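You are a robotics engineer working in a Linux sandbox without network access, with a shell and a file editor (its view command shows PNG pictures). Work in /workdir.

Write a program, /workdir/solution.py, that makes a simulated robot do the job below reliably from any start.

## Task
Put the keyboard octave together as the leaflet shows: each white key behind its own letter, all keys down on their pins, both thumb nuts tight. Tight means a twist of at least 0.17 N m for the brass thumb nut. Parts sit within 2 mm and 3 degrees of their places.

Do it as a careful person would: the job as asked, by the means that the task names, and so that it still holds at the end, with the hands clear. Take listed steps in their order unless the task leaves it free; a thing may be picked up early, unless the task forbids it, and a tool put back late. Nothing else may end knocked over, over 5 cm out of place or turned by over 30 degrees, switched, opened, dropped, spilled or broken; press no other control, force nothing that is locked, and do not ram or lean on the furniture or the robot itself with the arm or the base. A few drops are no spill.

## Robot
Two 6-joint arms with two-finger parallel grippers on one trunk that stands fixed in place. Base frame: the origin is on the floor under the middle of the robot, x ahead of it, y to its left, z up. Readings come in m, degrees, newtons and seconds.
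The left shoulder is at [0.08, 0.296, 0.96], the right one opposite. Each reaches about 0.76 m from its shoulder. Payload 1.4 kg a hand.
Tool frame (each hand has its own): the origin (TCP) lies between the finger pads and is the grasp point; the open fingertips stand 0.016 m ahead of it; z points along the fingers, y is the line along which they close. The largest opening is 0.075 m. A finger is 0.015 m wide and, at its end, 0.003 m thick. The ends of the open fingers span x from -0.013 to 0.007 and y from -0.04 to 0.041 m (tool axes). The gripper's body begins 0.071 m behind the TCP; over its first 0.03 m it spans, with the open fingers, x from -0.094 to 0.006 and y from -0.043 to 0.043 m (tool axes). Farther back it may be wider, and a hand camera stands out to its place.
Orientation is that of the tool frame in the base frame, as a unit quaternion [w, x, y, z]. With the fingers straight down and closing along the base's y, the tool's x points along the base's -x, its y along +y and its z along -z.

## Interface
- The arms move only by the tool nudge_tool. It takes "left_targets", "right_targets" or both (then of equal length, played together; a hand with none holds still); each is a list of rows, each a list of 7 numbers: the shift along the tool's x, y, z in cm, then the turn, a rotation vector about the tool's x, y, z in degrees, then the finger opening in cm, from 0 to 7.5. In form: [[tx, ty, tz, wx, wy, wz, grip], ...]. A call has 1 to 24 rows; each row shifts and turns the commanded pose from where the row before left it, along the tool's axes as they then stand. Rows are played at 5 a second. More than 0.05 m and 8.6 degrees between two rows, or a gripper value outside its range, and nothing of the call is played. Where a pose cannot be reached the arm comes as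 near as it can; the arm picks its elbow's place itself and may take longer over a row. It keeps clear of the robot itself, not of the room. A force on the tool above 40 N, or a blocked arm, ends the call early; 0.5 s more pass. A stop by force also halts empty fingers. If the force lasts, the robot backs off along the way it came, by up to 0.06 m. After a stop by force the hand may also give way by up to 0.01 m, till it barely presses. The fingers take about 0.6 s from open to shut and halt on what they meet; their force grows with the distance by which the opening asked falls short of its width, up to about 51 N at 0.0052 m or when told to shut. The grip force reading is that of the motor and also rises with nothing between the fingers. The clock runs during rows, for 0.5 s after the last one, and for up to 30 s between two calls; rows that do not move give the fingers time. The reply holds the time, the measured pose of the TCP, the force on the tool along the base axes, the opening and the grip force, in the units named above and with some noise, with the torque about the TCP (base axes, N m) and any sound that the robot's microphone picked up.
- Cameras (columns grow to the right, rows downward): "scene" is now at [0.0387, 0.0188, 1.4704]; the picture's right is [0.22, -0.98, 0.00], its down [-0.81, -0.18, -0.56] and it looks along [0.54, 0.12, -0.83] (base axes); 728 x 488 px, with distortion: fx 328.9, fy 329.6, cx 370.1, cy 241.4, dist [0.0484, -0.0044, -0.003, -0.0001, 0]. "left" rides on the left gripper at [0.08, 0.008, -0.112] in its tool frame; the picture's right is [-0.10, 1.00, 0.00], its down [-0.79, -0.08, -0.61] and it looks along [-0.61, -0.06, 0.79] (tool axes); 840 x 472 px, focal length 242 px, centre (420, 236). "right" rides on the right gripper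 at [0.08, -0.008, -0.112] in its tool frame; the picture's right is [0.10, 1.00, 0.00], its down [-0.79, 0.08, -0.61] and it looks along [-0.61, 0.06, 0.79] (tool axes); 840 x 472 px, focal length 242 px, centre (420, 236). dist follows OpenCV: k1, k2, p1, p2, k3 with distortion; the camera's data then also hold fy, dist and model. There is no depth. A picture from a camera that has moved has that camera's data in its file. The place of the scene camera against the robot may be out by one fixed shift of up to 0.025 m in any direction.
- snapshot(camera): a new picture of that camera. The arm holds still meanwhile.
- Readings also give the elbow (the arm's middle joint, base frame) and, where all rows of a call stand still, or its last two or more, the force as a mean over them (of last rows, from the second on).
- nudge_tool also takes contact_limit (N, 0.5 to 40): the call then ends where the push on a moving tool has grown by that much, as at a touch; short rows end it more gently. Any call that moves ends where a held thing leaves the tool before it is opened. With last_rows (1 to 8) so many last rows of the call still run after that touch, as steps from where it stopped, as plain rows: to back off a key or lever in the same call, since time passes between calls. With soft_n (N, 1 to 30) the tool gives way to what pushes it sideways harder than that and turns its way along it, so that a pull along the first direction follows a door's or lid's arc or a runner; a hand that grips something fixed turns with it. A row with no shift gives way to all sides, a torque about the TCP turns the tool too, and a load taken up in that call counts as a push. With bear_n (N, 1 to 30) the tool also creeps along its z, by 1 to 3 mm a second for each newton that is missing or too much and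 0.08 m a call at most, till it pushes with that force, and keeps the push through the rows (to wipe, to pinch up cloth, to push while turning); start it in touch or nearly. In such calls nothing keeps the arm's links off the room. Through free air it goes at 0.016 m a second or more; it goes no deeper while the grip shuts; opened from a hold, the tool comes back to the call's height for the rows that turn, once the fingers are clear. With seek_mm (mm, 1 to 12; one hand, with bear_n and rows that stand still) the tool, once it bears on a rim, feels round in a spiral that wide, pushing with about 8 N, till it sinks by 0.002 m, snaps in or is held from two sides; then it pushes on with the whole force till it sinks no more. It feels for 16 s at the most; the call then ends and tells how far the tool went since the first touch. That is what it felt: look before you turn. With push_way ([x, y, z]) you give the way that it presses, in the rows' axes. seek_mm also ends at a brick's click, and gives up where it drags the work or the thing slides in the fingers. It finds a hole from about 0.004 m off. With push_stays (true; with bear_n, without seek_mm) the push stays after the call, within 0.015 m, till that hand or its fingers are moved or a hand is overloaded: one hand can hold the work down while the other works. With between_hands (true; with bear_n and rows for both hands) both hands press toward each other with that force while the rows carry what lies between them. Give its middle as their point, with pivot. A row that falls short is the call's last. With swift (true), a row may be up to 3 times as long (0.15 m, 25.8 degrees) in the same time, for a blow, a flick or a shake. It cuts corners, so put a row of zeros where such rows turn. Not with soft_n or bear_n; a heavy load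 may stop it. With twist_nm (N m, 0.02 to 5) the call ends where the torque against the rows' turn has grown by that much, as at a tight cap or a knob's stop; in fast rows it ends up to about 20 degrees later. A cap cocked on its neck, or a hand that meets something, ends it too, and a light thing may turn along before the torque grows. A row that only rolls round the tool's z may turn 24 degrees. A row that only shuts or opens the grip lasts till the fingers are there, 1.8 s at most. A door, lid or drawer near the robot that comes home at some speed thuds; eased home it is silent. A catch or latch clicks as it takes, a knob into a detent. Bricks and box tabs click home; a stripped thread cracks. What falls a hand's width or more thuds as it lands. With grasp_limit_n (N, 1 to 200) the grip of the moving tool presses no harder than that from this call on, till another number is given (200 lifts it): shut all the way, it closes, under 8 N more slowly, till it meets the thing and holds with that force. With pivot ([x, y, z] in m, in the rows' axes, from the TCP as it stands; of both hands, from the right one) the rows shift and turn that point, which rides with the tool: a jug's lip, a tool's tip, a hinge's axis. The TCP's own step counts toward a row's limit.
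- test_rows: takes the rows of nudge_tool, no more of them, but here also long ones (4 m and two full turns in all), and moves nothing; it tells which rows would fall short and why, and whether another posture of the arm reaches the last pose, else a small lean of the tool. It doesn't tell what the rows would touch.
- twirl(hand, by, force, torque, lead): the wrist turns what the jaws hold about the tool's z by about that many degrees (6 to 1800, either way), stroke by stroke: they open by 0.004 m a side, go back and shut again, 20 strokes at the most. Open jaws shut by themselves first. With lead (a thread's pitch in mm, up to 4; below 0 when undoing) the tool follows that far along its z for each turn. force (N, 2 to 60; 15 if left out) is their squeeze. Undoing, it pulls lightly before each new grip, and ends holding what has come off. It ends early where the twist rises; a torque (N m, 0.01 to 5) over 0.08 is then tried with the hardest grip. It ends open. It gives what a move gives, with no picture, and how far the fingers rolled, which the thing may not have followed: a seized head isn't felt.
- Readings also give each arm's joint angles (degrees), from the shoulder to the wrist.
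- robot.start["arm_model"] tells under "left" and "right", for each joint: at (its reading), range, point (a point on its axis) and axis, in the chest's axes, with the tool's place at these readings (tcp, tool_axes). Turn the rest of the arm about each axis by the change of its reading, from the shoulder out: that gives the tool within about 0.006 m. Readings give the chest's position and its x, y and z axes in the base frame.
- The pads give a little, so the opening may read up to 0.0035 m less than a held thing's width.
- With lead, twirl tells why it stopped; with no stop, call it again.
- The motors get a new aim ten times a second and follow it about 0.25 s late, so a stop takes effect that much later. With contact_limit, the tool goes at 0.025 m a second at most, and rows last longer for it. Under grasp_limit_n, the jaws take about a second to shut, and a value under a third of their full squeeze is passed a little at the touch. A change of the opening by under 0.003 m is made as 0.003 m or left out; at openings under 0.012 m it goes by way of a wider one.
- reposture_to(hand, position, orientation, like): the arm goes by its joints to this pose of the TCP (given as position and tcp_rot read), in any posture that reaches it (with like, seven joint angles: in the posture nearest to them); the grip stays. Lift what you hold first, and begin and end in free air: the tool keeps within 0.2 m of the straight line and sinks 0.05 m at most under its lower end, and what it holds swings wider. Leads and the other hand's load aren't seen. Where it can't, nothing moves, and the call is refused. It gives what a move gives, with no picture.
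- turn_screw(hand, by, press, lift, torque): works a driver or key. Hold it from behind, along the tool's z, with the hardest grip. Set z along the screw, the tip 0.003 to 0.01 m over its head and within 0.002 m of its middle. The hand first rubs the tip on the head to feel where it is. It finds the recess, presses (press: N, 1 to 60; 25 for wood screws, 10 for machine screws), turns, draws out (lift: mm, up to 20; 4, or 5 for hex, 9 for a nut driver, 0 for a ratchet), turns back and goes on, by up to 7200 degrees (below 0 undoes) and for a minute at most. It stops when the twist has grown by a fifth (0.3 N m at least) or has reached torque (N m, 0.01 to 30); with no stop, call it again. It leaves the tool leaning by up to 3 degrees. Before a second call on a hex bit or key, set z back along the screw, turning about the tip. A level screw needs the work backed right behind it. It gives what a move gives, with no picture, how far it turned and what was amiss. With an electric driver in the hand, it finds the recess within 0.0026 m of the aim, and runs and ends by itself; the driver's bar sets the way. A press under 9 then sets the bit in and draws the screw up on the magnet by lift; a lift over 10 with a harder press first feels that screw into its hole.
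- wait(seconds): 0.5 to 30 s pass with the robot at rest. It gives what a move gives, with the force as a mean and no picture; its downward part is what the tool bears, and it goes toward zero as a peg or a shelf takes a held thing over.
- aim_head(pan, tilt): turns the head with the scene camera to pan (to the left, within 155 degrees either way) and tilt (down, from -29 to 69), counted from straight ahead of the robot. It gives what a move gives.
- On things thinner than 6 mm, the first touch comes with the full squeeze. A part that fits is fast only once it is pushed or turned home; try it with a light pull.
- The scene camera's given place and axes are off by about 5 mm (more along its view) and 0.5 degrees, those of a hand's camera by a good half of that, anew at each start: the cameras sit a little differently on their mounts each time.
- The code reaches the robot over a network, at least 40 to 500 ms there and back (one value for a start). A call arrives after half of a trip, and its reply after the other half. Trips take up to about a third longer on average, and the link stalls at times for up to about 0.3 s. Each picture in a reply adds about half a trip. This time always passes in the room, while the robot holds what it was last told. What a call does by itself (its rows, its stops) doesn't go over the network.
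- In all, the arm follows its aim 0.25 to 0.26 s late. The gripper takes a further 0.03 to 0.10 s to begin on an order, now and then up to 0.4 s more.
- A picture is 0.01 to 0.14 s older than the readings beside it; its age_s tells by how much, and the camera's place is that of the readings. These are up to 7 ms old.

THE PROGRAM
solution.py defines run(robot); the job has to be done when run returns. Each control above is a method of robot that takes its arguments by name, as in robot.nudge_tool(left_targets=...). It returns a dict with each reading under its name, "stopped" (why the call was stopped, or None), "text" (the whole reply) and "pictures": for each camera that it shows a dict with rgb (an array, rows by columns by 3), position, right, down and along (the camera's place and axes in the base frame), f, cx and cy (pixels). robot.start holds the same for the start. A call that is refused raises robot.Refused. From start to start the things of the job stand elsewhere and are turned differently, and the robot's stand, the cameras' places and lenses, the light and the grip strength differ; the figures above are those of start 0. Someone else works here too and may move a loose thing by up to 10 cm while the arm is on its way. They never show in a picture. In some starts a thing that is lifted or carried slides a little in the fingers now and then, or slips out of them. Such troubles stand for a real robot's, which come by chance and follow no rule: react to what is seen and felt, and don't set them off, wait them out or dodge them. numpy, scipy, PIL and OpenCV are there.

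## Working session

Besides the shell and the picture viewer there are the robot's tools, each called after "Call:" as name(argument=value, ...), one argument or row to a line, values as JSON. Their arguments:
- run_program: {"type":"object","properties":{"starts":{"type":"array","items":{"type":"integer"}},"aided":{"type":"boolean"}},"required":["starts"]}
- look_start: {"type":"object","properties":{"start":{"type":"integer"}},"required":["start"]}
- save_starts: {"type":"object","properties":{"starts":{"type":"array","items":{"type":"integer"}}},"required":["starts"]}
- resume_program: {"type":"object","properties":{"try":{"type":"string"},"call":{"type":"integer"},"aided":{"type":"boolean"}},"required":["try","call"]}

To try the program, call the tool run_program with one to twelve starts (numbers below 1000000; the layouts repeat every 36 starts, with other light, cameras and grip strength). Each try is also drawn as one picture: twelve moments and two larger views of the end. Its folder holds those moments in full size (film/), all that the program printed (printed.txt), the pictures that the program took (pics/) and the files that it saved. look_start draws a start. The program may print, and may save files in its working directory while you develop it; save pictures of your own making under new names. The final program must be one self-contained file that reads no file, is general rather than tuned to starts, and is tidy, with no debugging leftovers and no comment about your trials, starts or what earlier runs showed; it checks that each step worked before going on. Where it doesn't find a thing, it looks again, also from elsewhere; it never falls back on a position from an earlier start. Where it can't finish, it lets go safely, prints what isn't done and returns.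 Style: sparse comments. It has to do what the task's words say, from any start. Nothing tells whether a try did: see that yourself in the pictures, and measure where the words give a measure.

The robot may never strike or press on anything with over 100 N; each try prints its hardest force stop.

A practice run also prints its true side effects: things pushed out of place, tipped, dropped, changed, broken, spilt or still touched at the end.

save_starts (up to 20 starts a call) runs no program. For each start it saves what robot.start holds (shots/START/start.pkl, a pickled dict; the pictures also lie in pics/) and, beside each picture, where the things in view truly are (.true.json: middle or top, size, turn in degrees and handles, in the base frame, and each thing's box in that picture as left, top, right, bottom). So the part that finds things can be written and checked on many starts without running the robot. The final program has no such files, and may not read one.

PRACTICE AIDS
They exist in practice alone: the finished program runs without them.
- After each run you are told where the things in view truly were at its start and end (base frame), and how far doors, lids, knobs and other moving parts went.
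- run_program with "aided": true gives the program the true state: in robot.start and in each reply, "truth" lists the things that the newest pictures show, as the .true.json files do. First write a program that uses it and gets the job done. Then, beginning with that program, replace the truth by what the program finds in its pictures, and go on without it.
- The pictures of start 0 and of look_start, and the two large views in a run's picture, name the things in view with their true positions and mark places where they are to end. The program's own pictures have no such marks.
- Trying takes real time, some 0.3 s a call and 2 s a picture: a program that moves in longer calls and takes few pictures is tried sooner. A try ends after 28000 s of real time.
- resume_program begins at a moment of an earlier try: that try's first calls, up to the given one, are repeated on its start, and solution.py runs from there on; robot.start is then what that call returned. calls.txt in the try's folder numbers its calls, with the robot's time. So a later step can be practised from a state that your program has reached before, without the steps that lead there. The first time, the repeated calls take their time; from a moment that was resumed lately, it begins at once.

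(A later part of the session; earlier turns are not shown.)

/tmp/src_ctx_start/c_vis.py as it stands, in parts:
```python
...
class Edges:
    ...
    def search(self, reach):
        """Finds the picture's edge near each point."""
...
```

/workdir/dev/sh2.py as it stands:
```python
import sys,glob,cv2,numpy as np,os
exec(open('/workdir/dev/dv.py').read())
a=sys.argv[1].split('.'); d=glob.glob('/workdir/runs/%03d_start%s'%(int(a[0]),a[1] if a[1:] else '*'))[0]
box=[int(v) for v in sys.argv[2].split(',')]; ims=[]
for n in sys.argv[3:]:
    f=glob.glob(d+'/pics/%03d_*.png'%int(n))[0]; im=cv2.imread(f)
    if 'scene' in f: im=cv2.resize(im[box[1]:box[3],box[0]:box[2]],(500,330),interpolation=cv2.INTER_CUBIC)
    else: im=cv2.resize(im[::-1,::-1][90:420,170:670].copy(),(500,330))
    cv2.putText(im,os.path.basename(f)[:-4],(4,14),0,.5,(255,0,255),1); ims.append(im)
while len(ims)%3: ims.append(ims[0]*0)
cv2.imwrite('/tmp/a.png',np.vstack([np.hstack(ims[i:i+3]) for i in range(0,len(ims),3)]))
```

View /tmp/a.png

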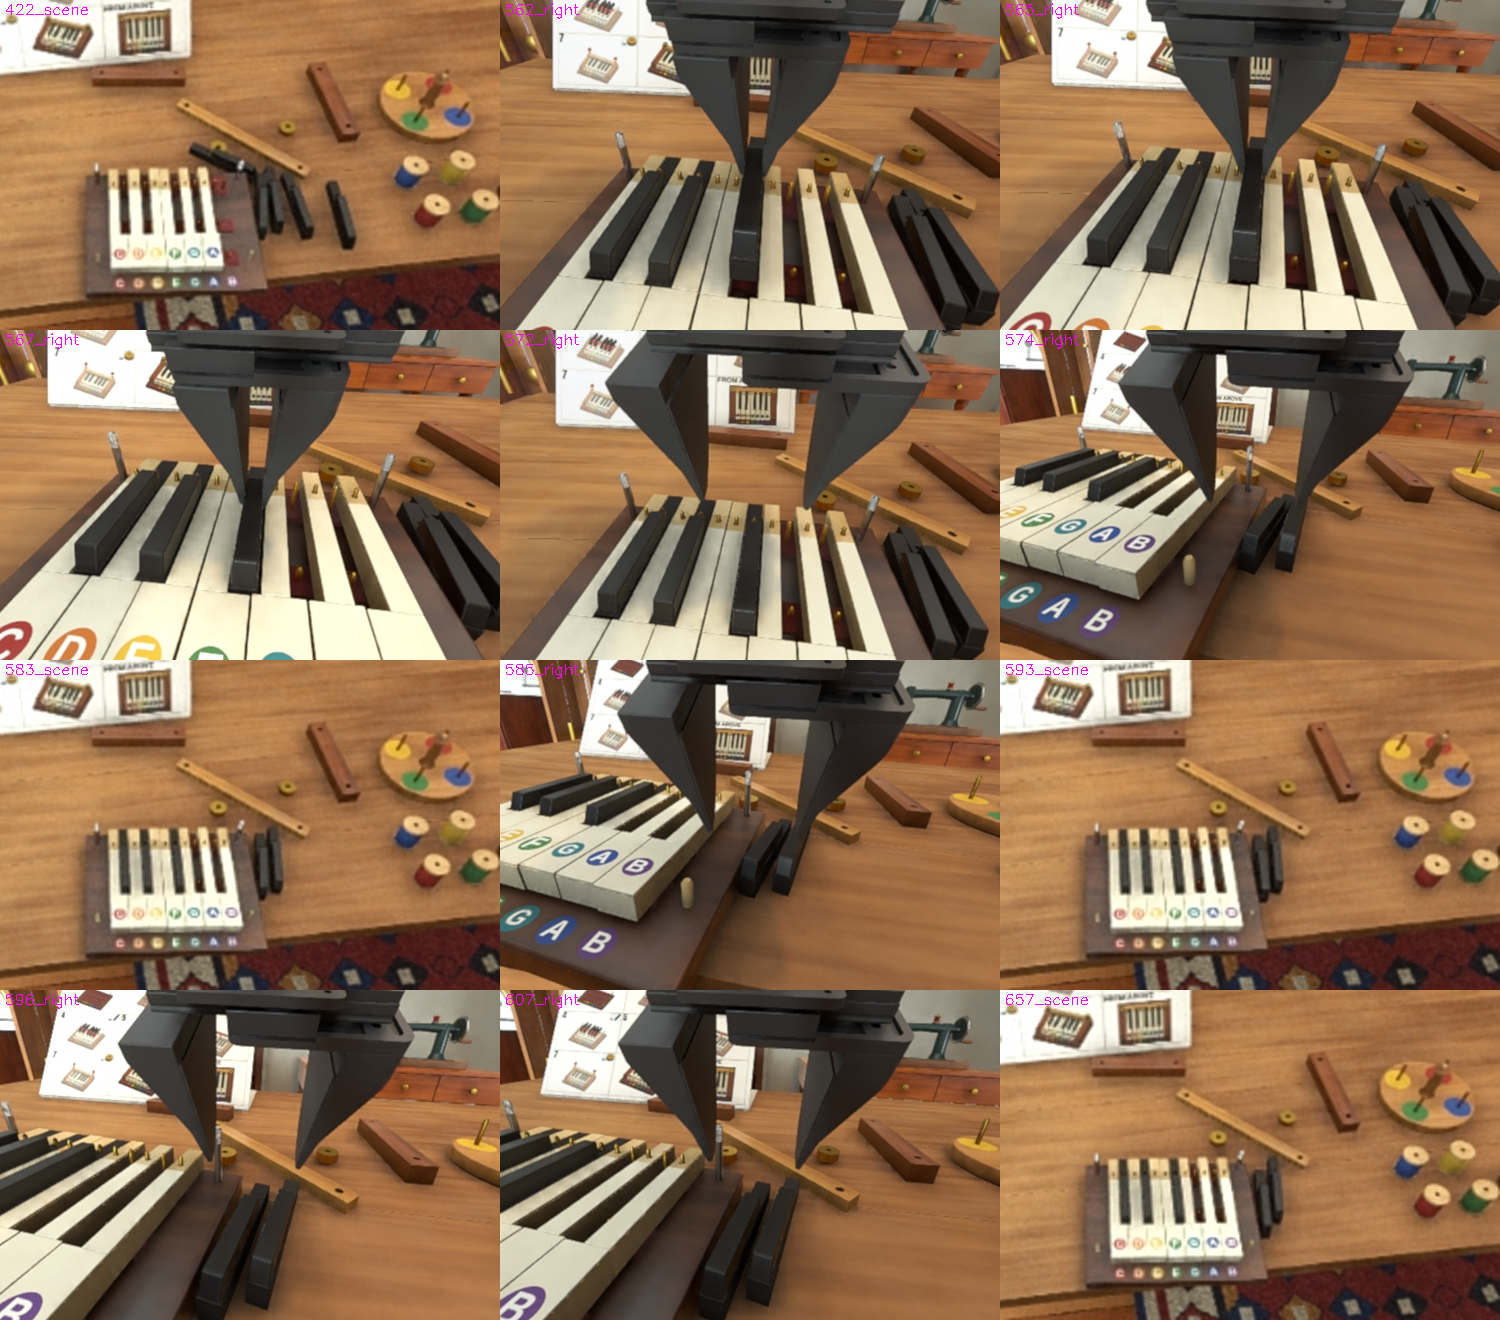

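```bash
cd /workdir && python dev/sh2.py 33.27 250,150,540,340 47 111 262 391 396 398 400 407 409 412 422 433
```

```text
(no output)
```

View /tmp/a.png

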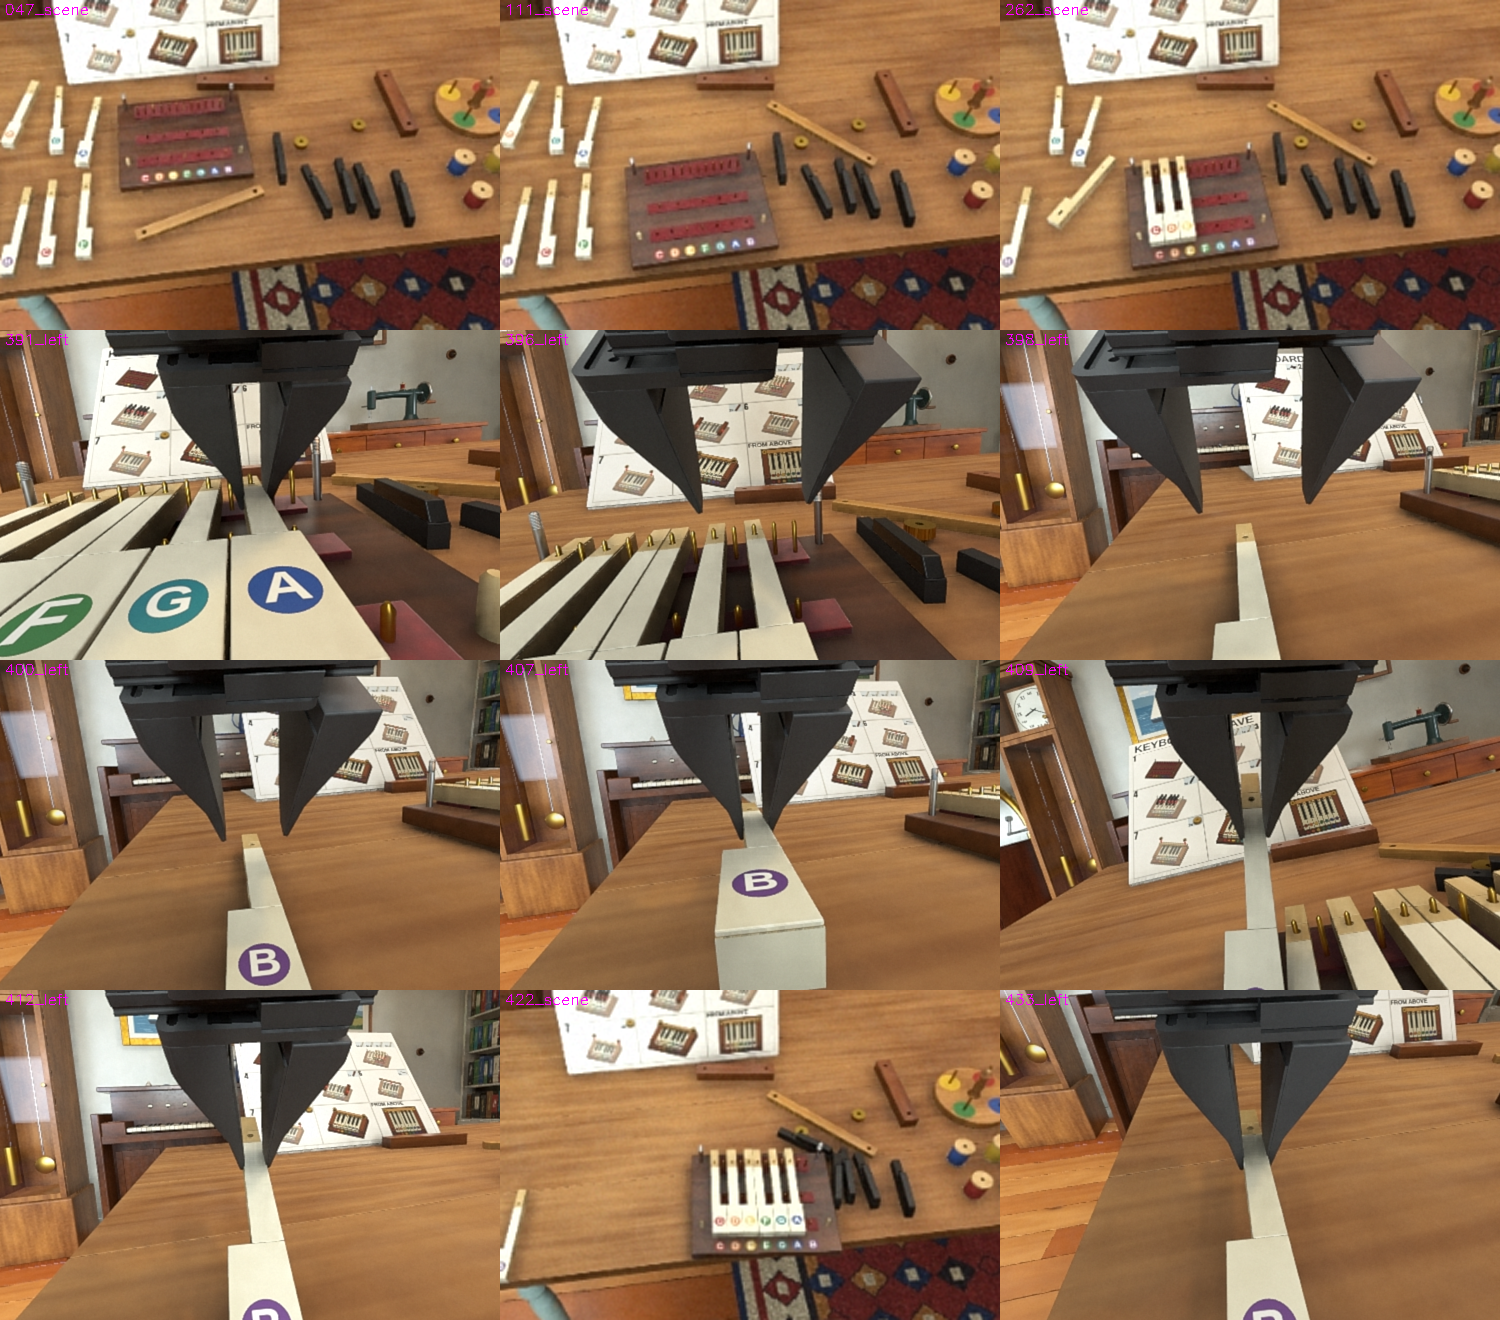

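```bash
cd /workdir && cat > /tmp/p.py <<'EOF'
import glob,re,numpy as np
n=0;runs=0
for f in sorted(glob.glob('/workdir/runs/0[23][0-9]_start*/trace.txt')):
    last=None;kind=None;runs+=1
    for l in open(f):
        if ' carry ' in l and 'cost' in l: kind=l.split()[3].split('(')[0]+' '+l.split('cost')[1].strip()[:34]; last=None; n+=1
        m=re.search(r'in hand \[([^\]]*)\]',l)
        if m: v=np.array(m.group(1).split(),float); last=v[[0,2,4]]; first=True; continue
        m=re.search(r'held [\d.]+ \[([^\]]*)\]',l)
        if m and last is not None:
            v=np.array(m.group(1).split(),float)
            if first and (abs(v[2]-last[2])>3 or np.abs(v[:2]-last[:2]).max()>3): print(f[14:27],l.split()[0],kind,last,'->',v)
            last=v; first=False
        if 'RAISED' in l and ('made out' in l or 'frame is not' in l) and 'sight' in l: print(f[14:27],kind,l.strip()[:100])
print(n,runs)
EOF
python /tmp/p.py; sed -n 110,296p src/g_plan.py
```

```text
023_start0/tr 777 nut 0.5 tilt 20 at [-4.  0.  3.] -> No [ 6.34 -3.08 -2.62] -> [13.97 -7.91 -5.99]
030_start1/tr 488 black 0.9 tilt 28 at [-22.   0.  18.] -> [-1.57  4.6  -2.43] -> [-1.06  0.13  0.05]
031_start13/t 359 black 0.7 tilt 28 at [-22.   0.  18.] -> [ 1.15 -0.5  -0.43] -> [-2.25  1.53  1.  ]
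031_start13/t 660 black 0.5 tilt 20 at [-22.   0.  18.] -> [-0.79 -0.93 -0.03] -> [-3.82  1.07  1.05]
031_start17/t 685 black 0.8 tilt 12 at [-22.   0.  18.] -> [-1.61  0.47 -0.55] -> [  1.21  -4.02 -10.65]
031_start20/t 427 black 0.8 tilt 28 at [-22.   0.  18.] -> [ 1.01 -1.98 -0.93] -> [ 3.54 -7.25  0.33]
505 38


class Relief:
    """How high things stand on the table, on a grid."""
    CORNER, CELL, SIZE = np.array([100.0, -760.0]), 2.0, (450, 720)

    def __init__(self, things, clutter):
        self.heights = clutter.astype(np.float32)
        for thing in things:
            self.add(thing)
        self.grow()

    @classmethod
    def cells(cls, points):
        return (points[..., :2] - cls.CORNER) / cls.CELL

    @classmethod
    def patch(cls, points):
        mask = np.zeros(cls.SIZE, np.uint8)
        return cv2.fillConvexPoly(mask, cv2.convexHull(np.round(cls.cells(points)[:, ::-1]).astype(np.int32)), 1) > 0

    def add(self, thing):
        solids = list(thing.shape.corners)
        if thing.kind == "leaflet":
            solids = [np.array([(x, y, (a + 12) * 1.73) for x in (a - 6, 240) for y in (-218, 218)]) for a in range(0, 150, 12)]
        if thing.kind == "frame":
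            solids += [np.array([(x + dx, y, z) for dx in (-3, 3) for y in (-80, 80)])
                       for x, z in ((PIN_X, PIN_TOP), (1.7, GUIDE_TOP), (-46.4, GUIDE_TOP))]
            solids += [np.array([(STUD_X + dx, y + dy, STUD_TOP) for dx in (-6, 6) for dy in (-6, 6)]) for y in (STUD_Y, -STUD_Y)]
        for corners in solids:
            corners = apply(thing.world, corners)
            self.heights = np.maximum(self.heights, self.patch(corners) * np.float32(corners[:, 2].max() - TABLE))

    def grow(self):
        self.grown = [cv2.dilate(self.heights, cv2.getStructuringElement(cv2.MORPH_ELLIPSE, (n, n))) for n in (3, 9, 17)]

    @classmethod
    def sample(cls, layer, poses, points):
        """The layer's values under these points at each pose, and the points' heights."""
        world = points.astype(np.float32) @ poses[:, :3, :3].transpose(0, 2, 1).astype(np.float32) + poses[:, None, :3, 3]
        cells = np.clip(np.round(cls.cells(world)).astype(int), 0, np.array(cls.SIZE) - 1)
        return layer[cells[..., 0], cells[..., 1]], world[..., 2] - TABLE

    def room(self, poses, points, margin=0):
        """The least height of the points above what stands under them, at each pose."""
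        under, height = self.sample(self.grown[margin], poses, points)
        return (height - under).min(1)


def widen(mask, mm):
    size = 2 * int(mm / Relief.CELL) + 1
    return cv2.dilate(mask.astype(np.uint8), cv2.getStructuringElement(cv2.MORPH_ELLIPSE, (size, size))) > 0


def strain(arm, tools, opening, relief=None):
    """What it costs to bring the tool to each pose from above. It is infinite where that can't be done."""
    slack = np.minimum(arm.slack(tools), arm.slack(shift(z=40) @ tools))
    cost = np.where(slack > 7, 10 / np.maximum(slack, 1), np.inf)
    able = np.nonzero(slack > 7)[0]
    if relief is not None and len(able):
        points = hand_points(arm, opening)
        cost[able] += np.where(relief.room(tools[able], points) > 0, relief.room(tools[able], points, 1) <= 0, np.inf)
    return cost


class Planner:
    """Finds holds and resting places that lead a part of one kind to its seat."""

    def __init__(self, holds, kind, relief, ground, parking):
        self.holds, self.kind, self.relief, self.ground, self.parking = holds, kind, relief, ground, parking

    def table(self, poses, relief):
        """Costs of each hold at each pose, and the likeness of the pose that it suits best. The seat has no relief."""
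        options = poses[:, None] @ alike(self.kind)
        costs = np.full((len(self.holds),) + options.shape[:2], np.inf)
        for cost, (arm, grasp) in zip(costs, self.holds):
            if grasp.final or relief:
                tools = options.reshape(-1, 4, 4) @ grasp.pose
                seating = 0.0 if relief else grasp.seating + arm.stretch(tools)
                cost[:] = (grasp.cost + seating + strain(arm, tools, grasp.width + 10, relief)).reshape(cost.shape)
        return costs.min(2), options[np.arange(len(poses)), costs.argmin(2)]

    def spots(self):
        """Free resting places and their costs."""
        yaws = range(0, 360 // len(alike(self.kind)) - 14, 15)
        cells = np.argwhere(self.ground[::8, ::8] & (self.relief.grown[1][::8, ::8] == 0)) * 8 * Relief.CELL + Relief.CORNER
        poses = np.concatenate([np.tile(shift(z=TABLE) @ turn(z=yaw) @ shift(*-middle_of(self.kind)), (len(cells), 1, 1))
                                for yaw in yaws])
        poses[:, :2, 3] += np.tile(cells, (len(yaws), 1))
        points = body_points(self.kind)
        poses = poses[Relief.sample(self.ground, poses, points)[0].all(1) & (self.relief.room(poses, points, 1) > -1)]
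        costs = 0.7 * (self.relief.room(poses, points, 2) < -1)
        keep = np.random.default_rng(0).permutation(len(poses))[:2500 // len(alike(self.kind))]
        return poses[keep], costs[keep]

    def landings(self):
        """For each hold of a tipped part, what it costs to lay it on its next face, and the pose in which it does."""
        kind, arms = righted(self.kind), {arm for arm, _ in self.holds}
        onward = Planner([(arm, g) for arm in arms for g in grasps_of(kind) if g.final], kind, self.relief, self.ground, False)
        poses, extra = onward.spots()
        if not len(poses):
            raise Trouble("there is no room to turn a part over")
        extra = np.repeat(extra + np.minimum(onward.table(poses, self.relief)[0].min(0), 6), len(alike(kind)))
        poses = (poses[:, None] @ alike(kind)).reshape(-1, 4, 4) @ leaning(self.kind)
        costs = np.full((len(self.holds), len(poses)), np.inf)
        for cost, (arm, grasp) in zip(costs, self.holds):
            if grasp.final:
                tools = poses @ grasp.pose
                under, height = Relief.sample(self.relief.grown[1], tools, hand_points(arm, grasp.width, True))
                free = (height > np.where(under > 0, under + 2, -5)).all(1)
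                cost[free] = grasp.cost + extra[free] + strain(arm, tools[free], 0) + arm.stretch(tools[free])
        return costs.min(1), list(poses[costs.argmin(1)])

    def routes(self, seat, stops):
        """For each hold the cost of the rest of the way, and where it sets the part down (None is the seat)."""
        if self.kind in TIPPED:
            cost, ends = self.landings()
        else:
            cost, ends = self.table(seat[None], None)[0][:, 0], [None] * len(self.holds)
        if stops:
            poses, extra = self.spots()
            table, turned = self.table(poses, self.relief)
            for _ in range(stops if len(poses) else 0):
                onward = table + (table + cost[:, None]).min(0) + extra + 4
                for i, spot in enumerate(onward.argmin(1)):
                    if onward[i, spot] < cost[i] or self.parking:
                        cost[i], ends[i] = onward[i, spot], turned[i, spot]
        return cost, ends

    def carry(self, start, seat, relief=None):
        """The first leg from start: cost, arm, grasp, the pose to take the part for and where to set it down."""
        first, turned = (t[:, 0] for t in self.table(start[None], relief or self.relief))
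        best = (np.inf,)
        for stops in ((2,) if self.parking or self.kind in TIPPED else (0, 2)) if np.isfinite(first).any() else ():
            if best[0] > 7:
                cost, ends = self.routes(seat, stops)
                cost = cost + first + np.array([np.inf if self.parking and end is None else 0 for end in ends])
                i = cost.argmin()
                best = (cost[i], *self.holds[i], turned[i], ends[i])
        return best if np.isfinite(best[0]) else None

    def drag(self, start):
        """A way to draw a part nearer with a fingertip on its top: the arm and the tool's first and last pose."""
        solids, middle = SHAPES[self.kind].corners, middle_of(self.kind)
        half = 0 if base(self.kind) == "nut" else np.ptp(np.vstack(solids)[:, 0]) / 2 - 15
        points, options = body_points(self.kind), []
        for arm in {arm for arm, _ in self.holds}:
            for x in (-68, -12) if self.kind == "black" else {middle[0] - half, middle[0] + half}:
                top = max((c for c in solids if c[:, 0].min() <= x <= c[:, 0].max()), key=lambda c: c[:, 2].max())
                spot = np.array([x, top[:, 1].mean(), top[:, 2].max()])
                first = apply(start, spot)
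                radial = np.degrees(np.arctan2(*(first - arm.chain.points[0])[1::-1]))
                for way in radial + np.arange(-60, 61, 15):
                    poses = trail(start, spot, middle, -turn(z=way)[:3, 0] * 10, 15)
                    hits = np.cumsum(self.relief.room(poses, points) < -1)
                    for n in (5, 9, 14):
                        for tilt in (30, 40, 48, 54):
                            tools = np.array([finger_pose(*apply(p, spot), radial, tilt) for p in poses[:n + 1:n // 4]]
                                             + [finger_pose(*apply(poses[n], spot), radial, tilt)])
                            cost = strain(arm, tools, 0, self.relief).max() + tilt / 30 + n / 15 + hits[n] / 2
                            if np.isfinite(cost) and Relief.sample(self.ground, poses[n:n + 1], points)[0].mean() > 0.7:
                                options.append((cost, poses[n], arm, tools[0], tools[-1]))
        if not options:
            return None
        after = self.table(np.array([option[1] for option in options]), self.relief)[0].min(0)
        return options[np.argmin(np.minimum(after, 9) + [option[0] for option in options])][2:]


def trail(start, spot, middle, step, count):
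    """The poses of a part that is drawn along by one spot, and swings in behind it."""
    poses = [start]
    for _ in range(count):
        point = apply(poses[-1], spot)
        lever = (point - apply(poses[-1], middle)) * [1.6, 1.6, 0]
        swing = np.degrees(np.cross(lever, step)[2] / (lever @ lever + 400))
        poses.append(shift(*point + step) @ turn(z=swing) @ shift(*-point) @ poses[-1])
    return np.array(poses)


def seats():
    """Name, kind and pose on the frame of each part, in the leaflet's order."""
    out = [(f"key {k}", k, shift(PIN_X, y, FELT)) for k, y in zip(LETTERS, WHITE_Y)]
    out += [(f"black key {k} sharp", "black", shift(PIN_X, y, FELT)) for k, y in zip("CDFGA", BLACK_Y)]
    sides = (("left", STUD_Y), ("right", -STUD_Y))
    out += [(f"{side} cheek block", "cheek", shift(STUD_X, y, BOARD)) for side, y in sides]
    out += [("stop rail", "rail", shift(STUD_X, 0, CHEEK_TOP) @ turn(z=90))]
    return out + [(f"{side} thumb nut", "nut", shift(STUD_X, y, RAIL_TOP)) for side, y in sides]
```

```bash
cd /workdir && python dev/sh2.py 33.27 280,200,560,340 660 662 670 689 697 699 704 713 720 728 732 739 748 752 754 772 800 827
```

```text
(no output)
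```

View /tmp/a.png

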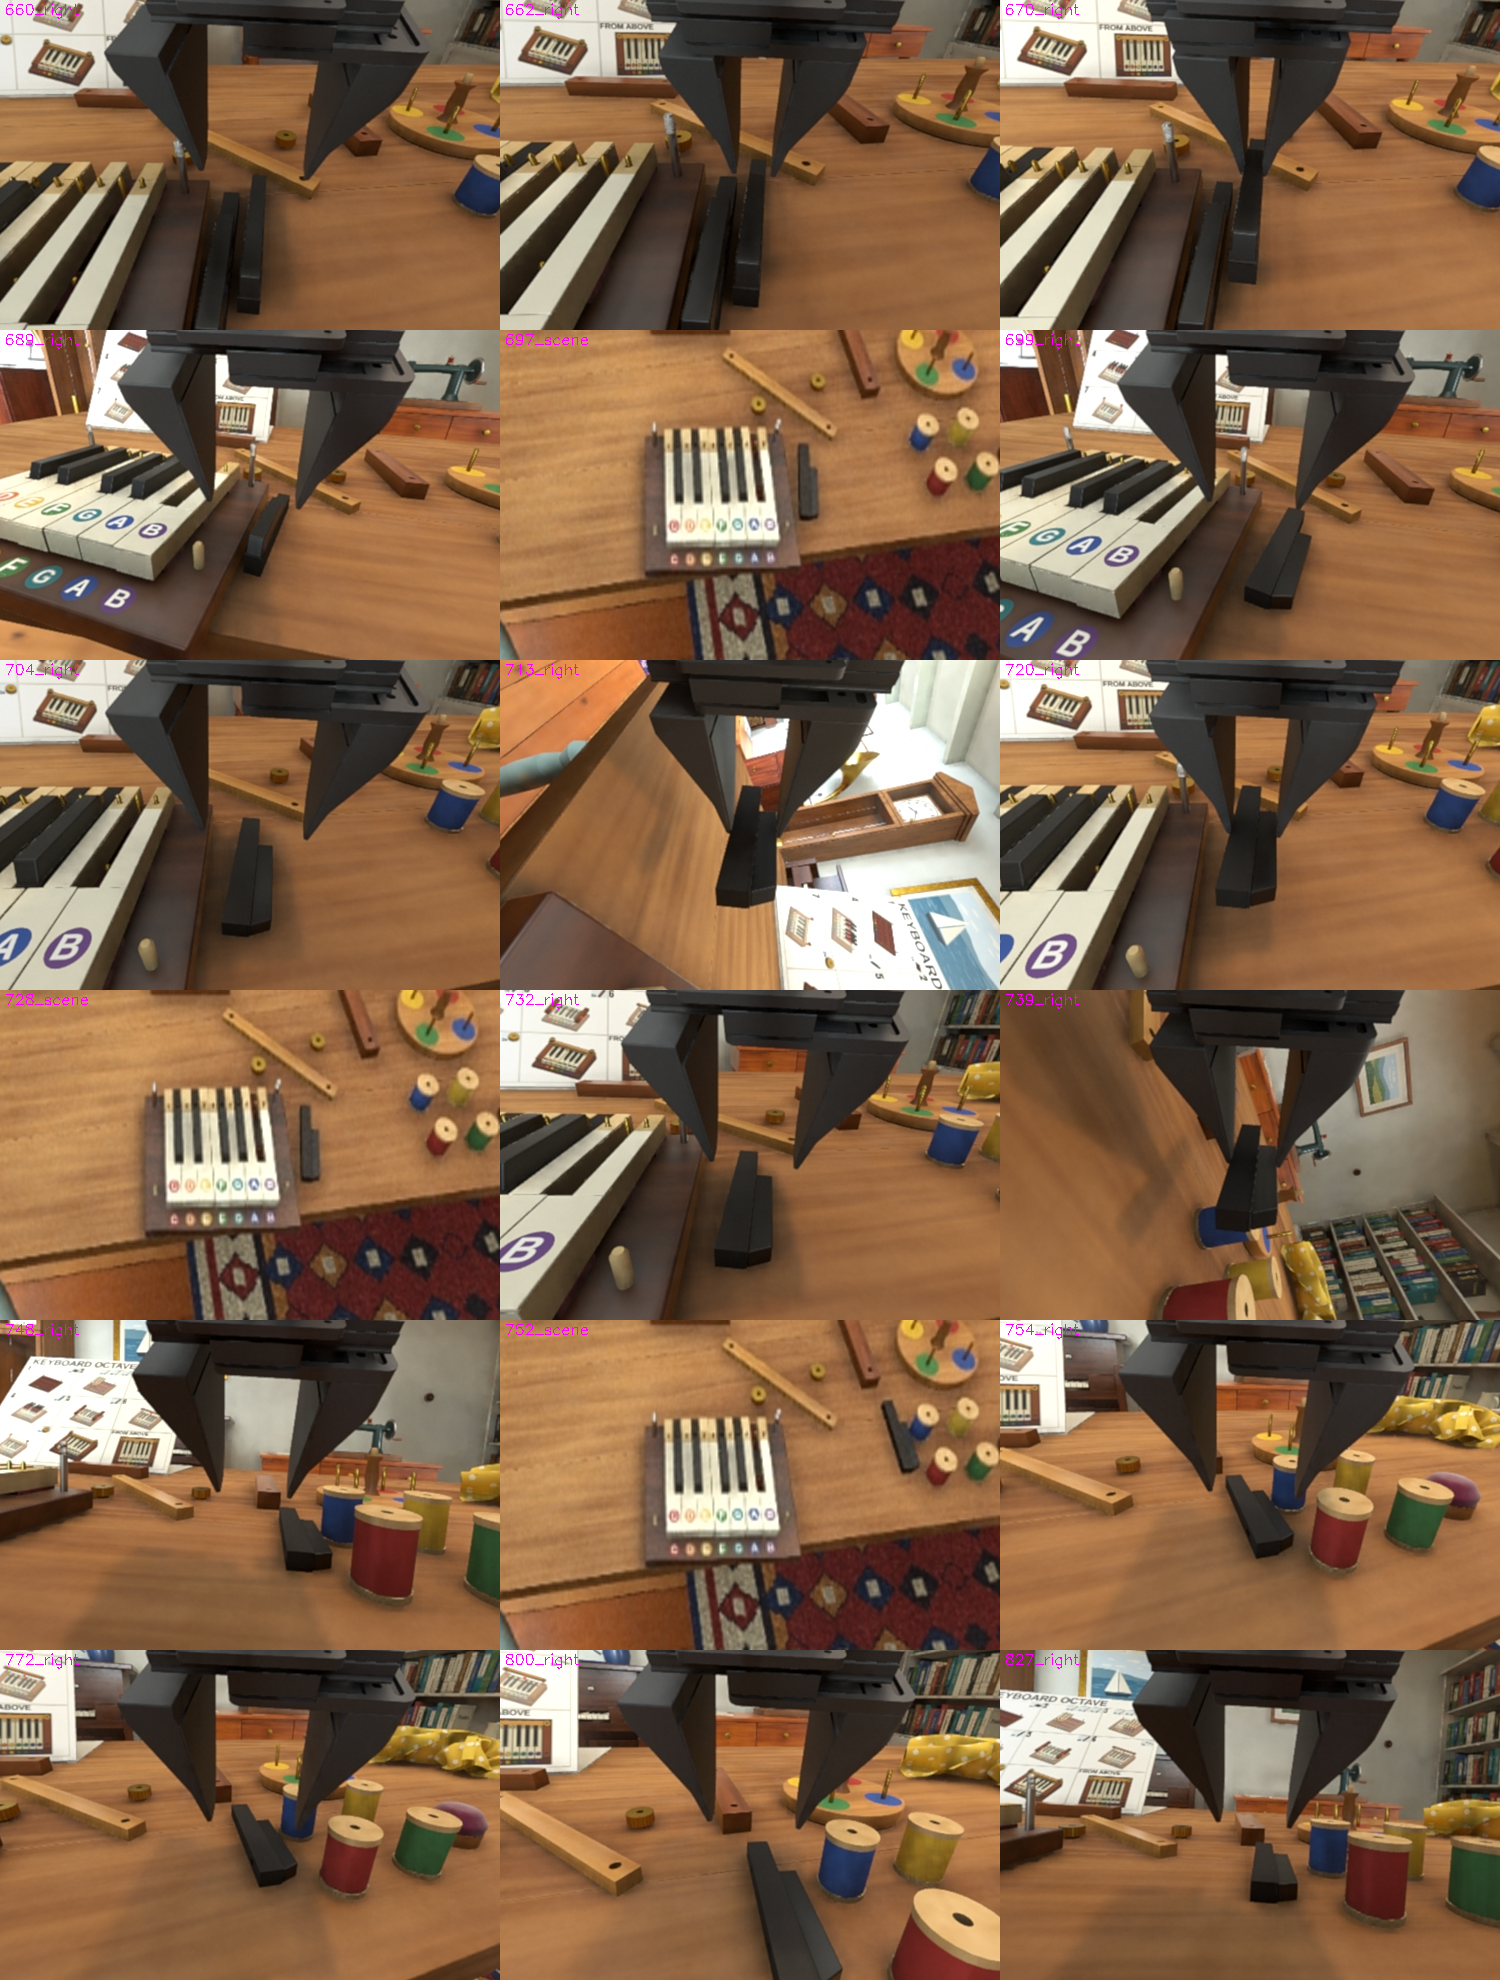

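```bash
cd /workdir && python dev/sh2.py 33.27 200,200,480,340 837 846 854 866 871 882 892 896 905 916 920 935 946 955 965 984 991 1006
```

```text
(no output)
```

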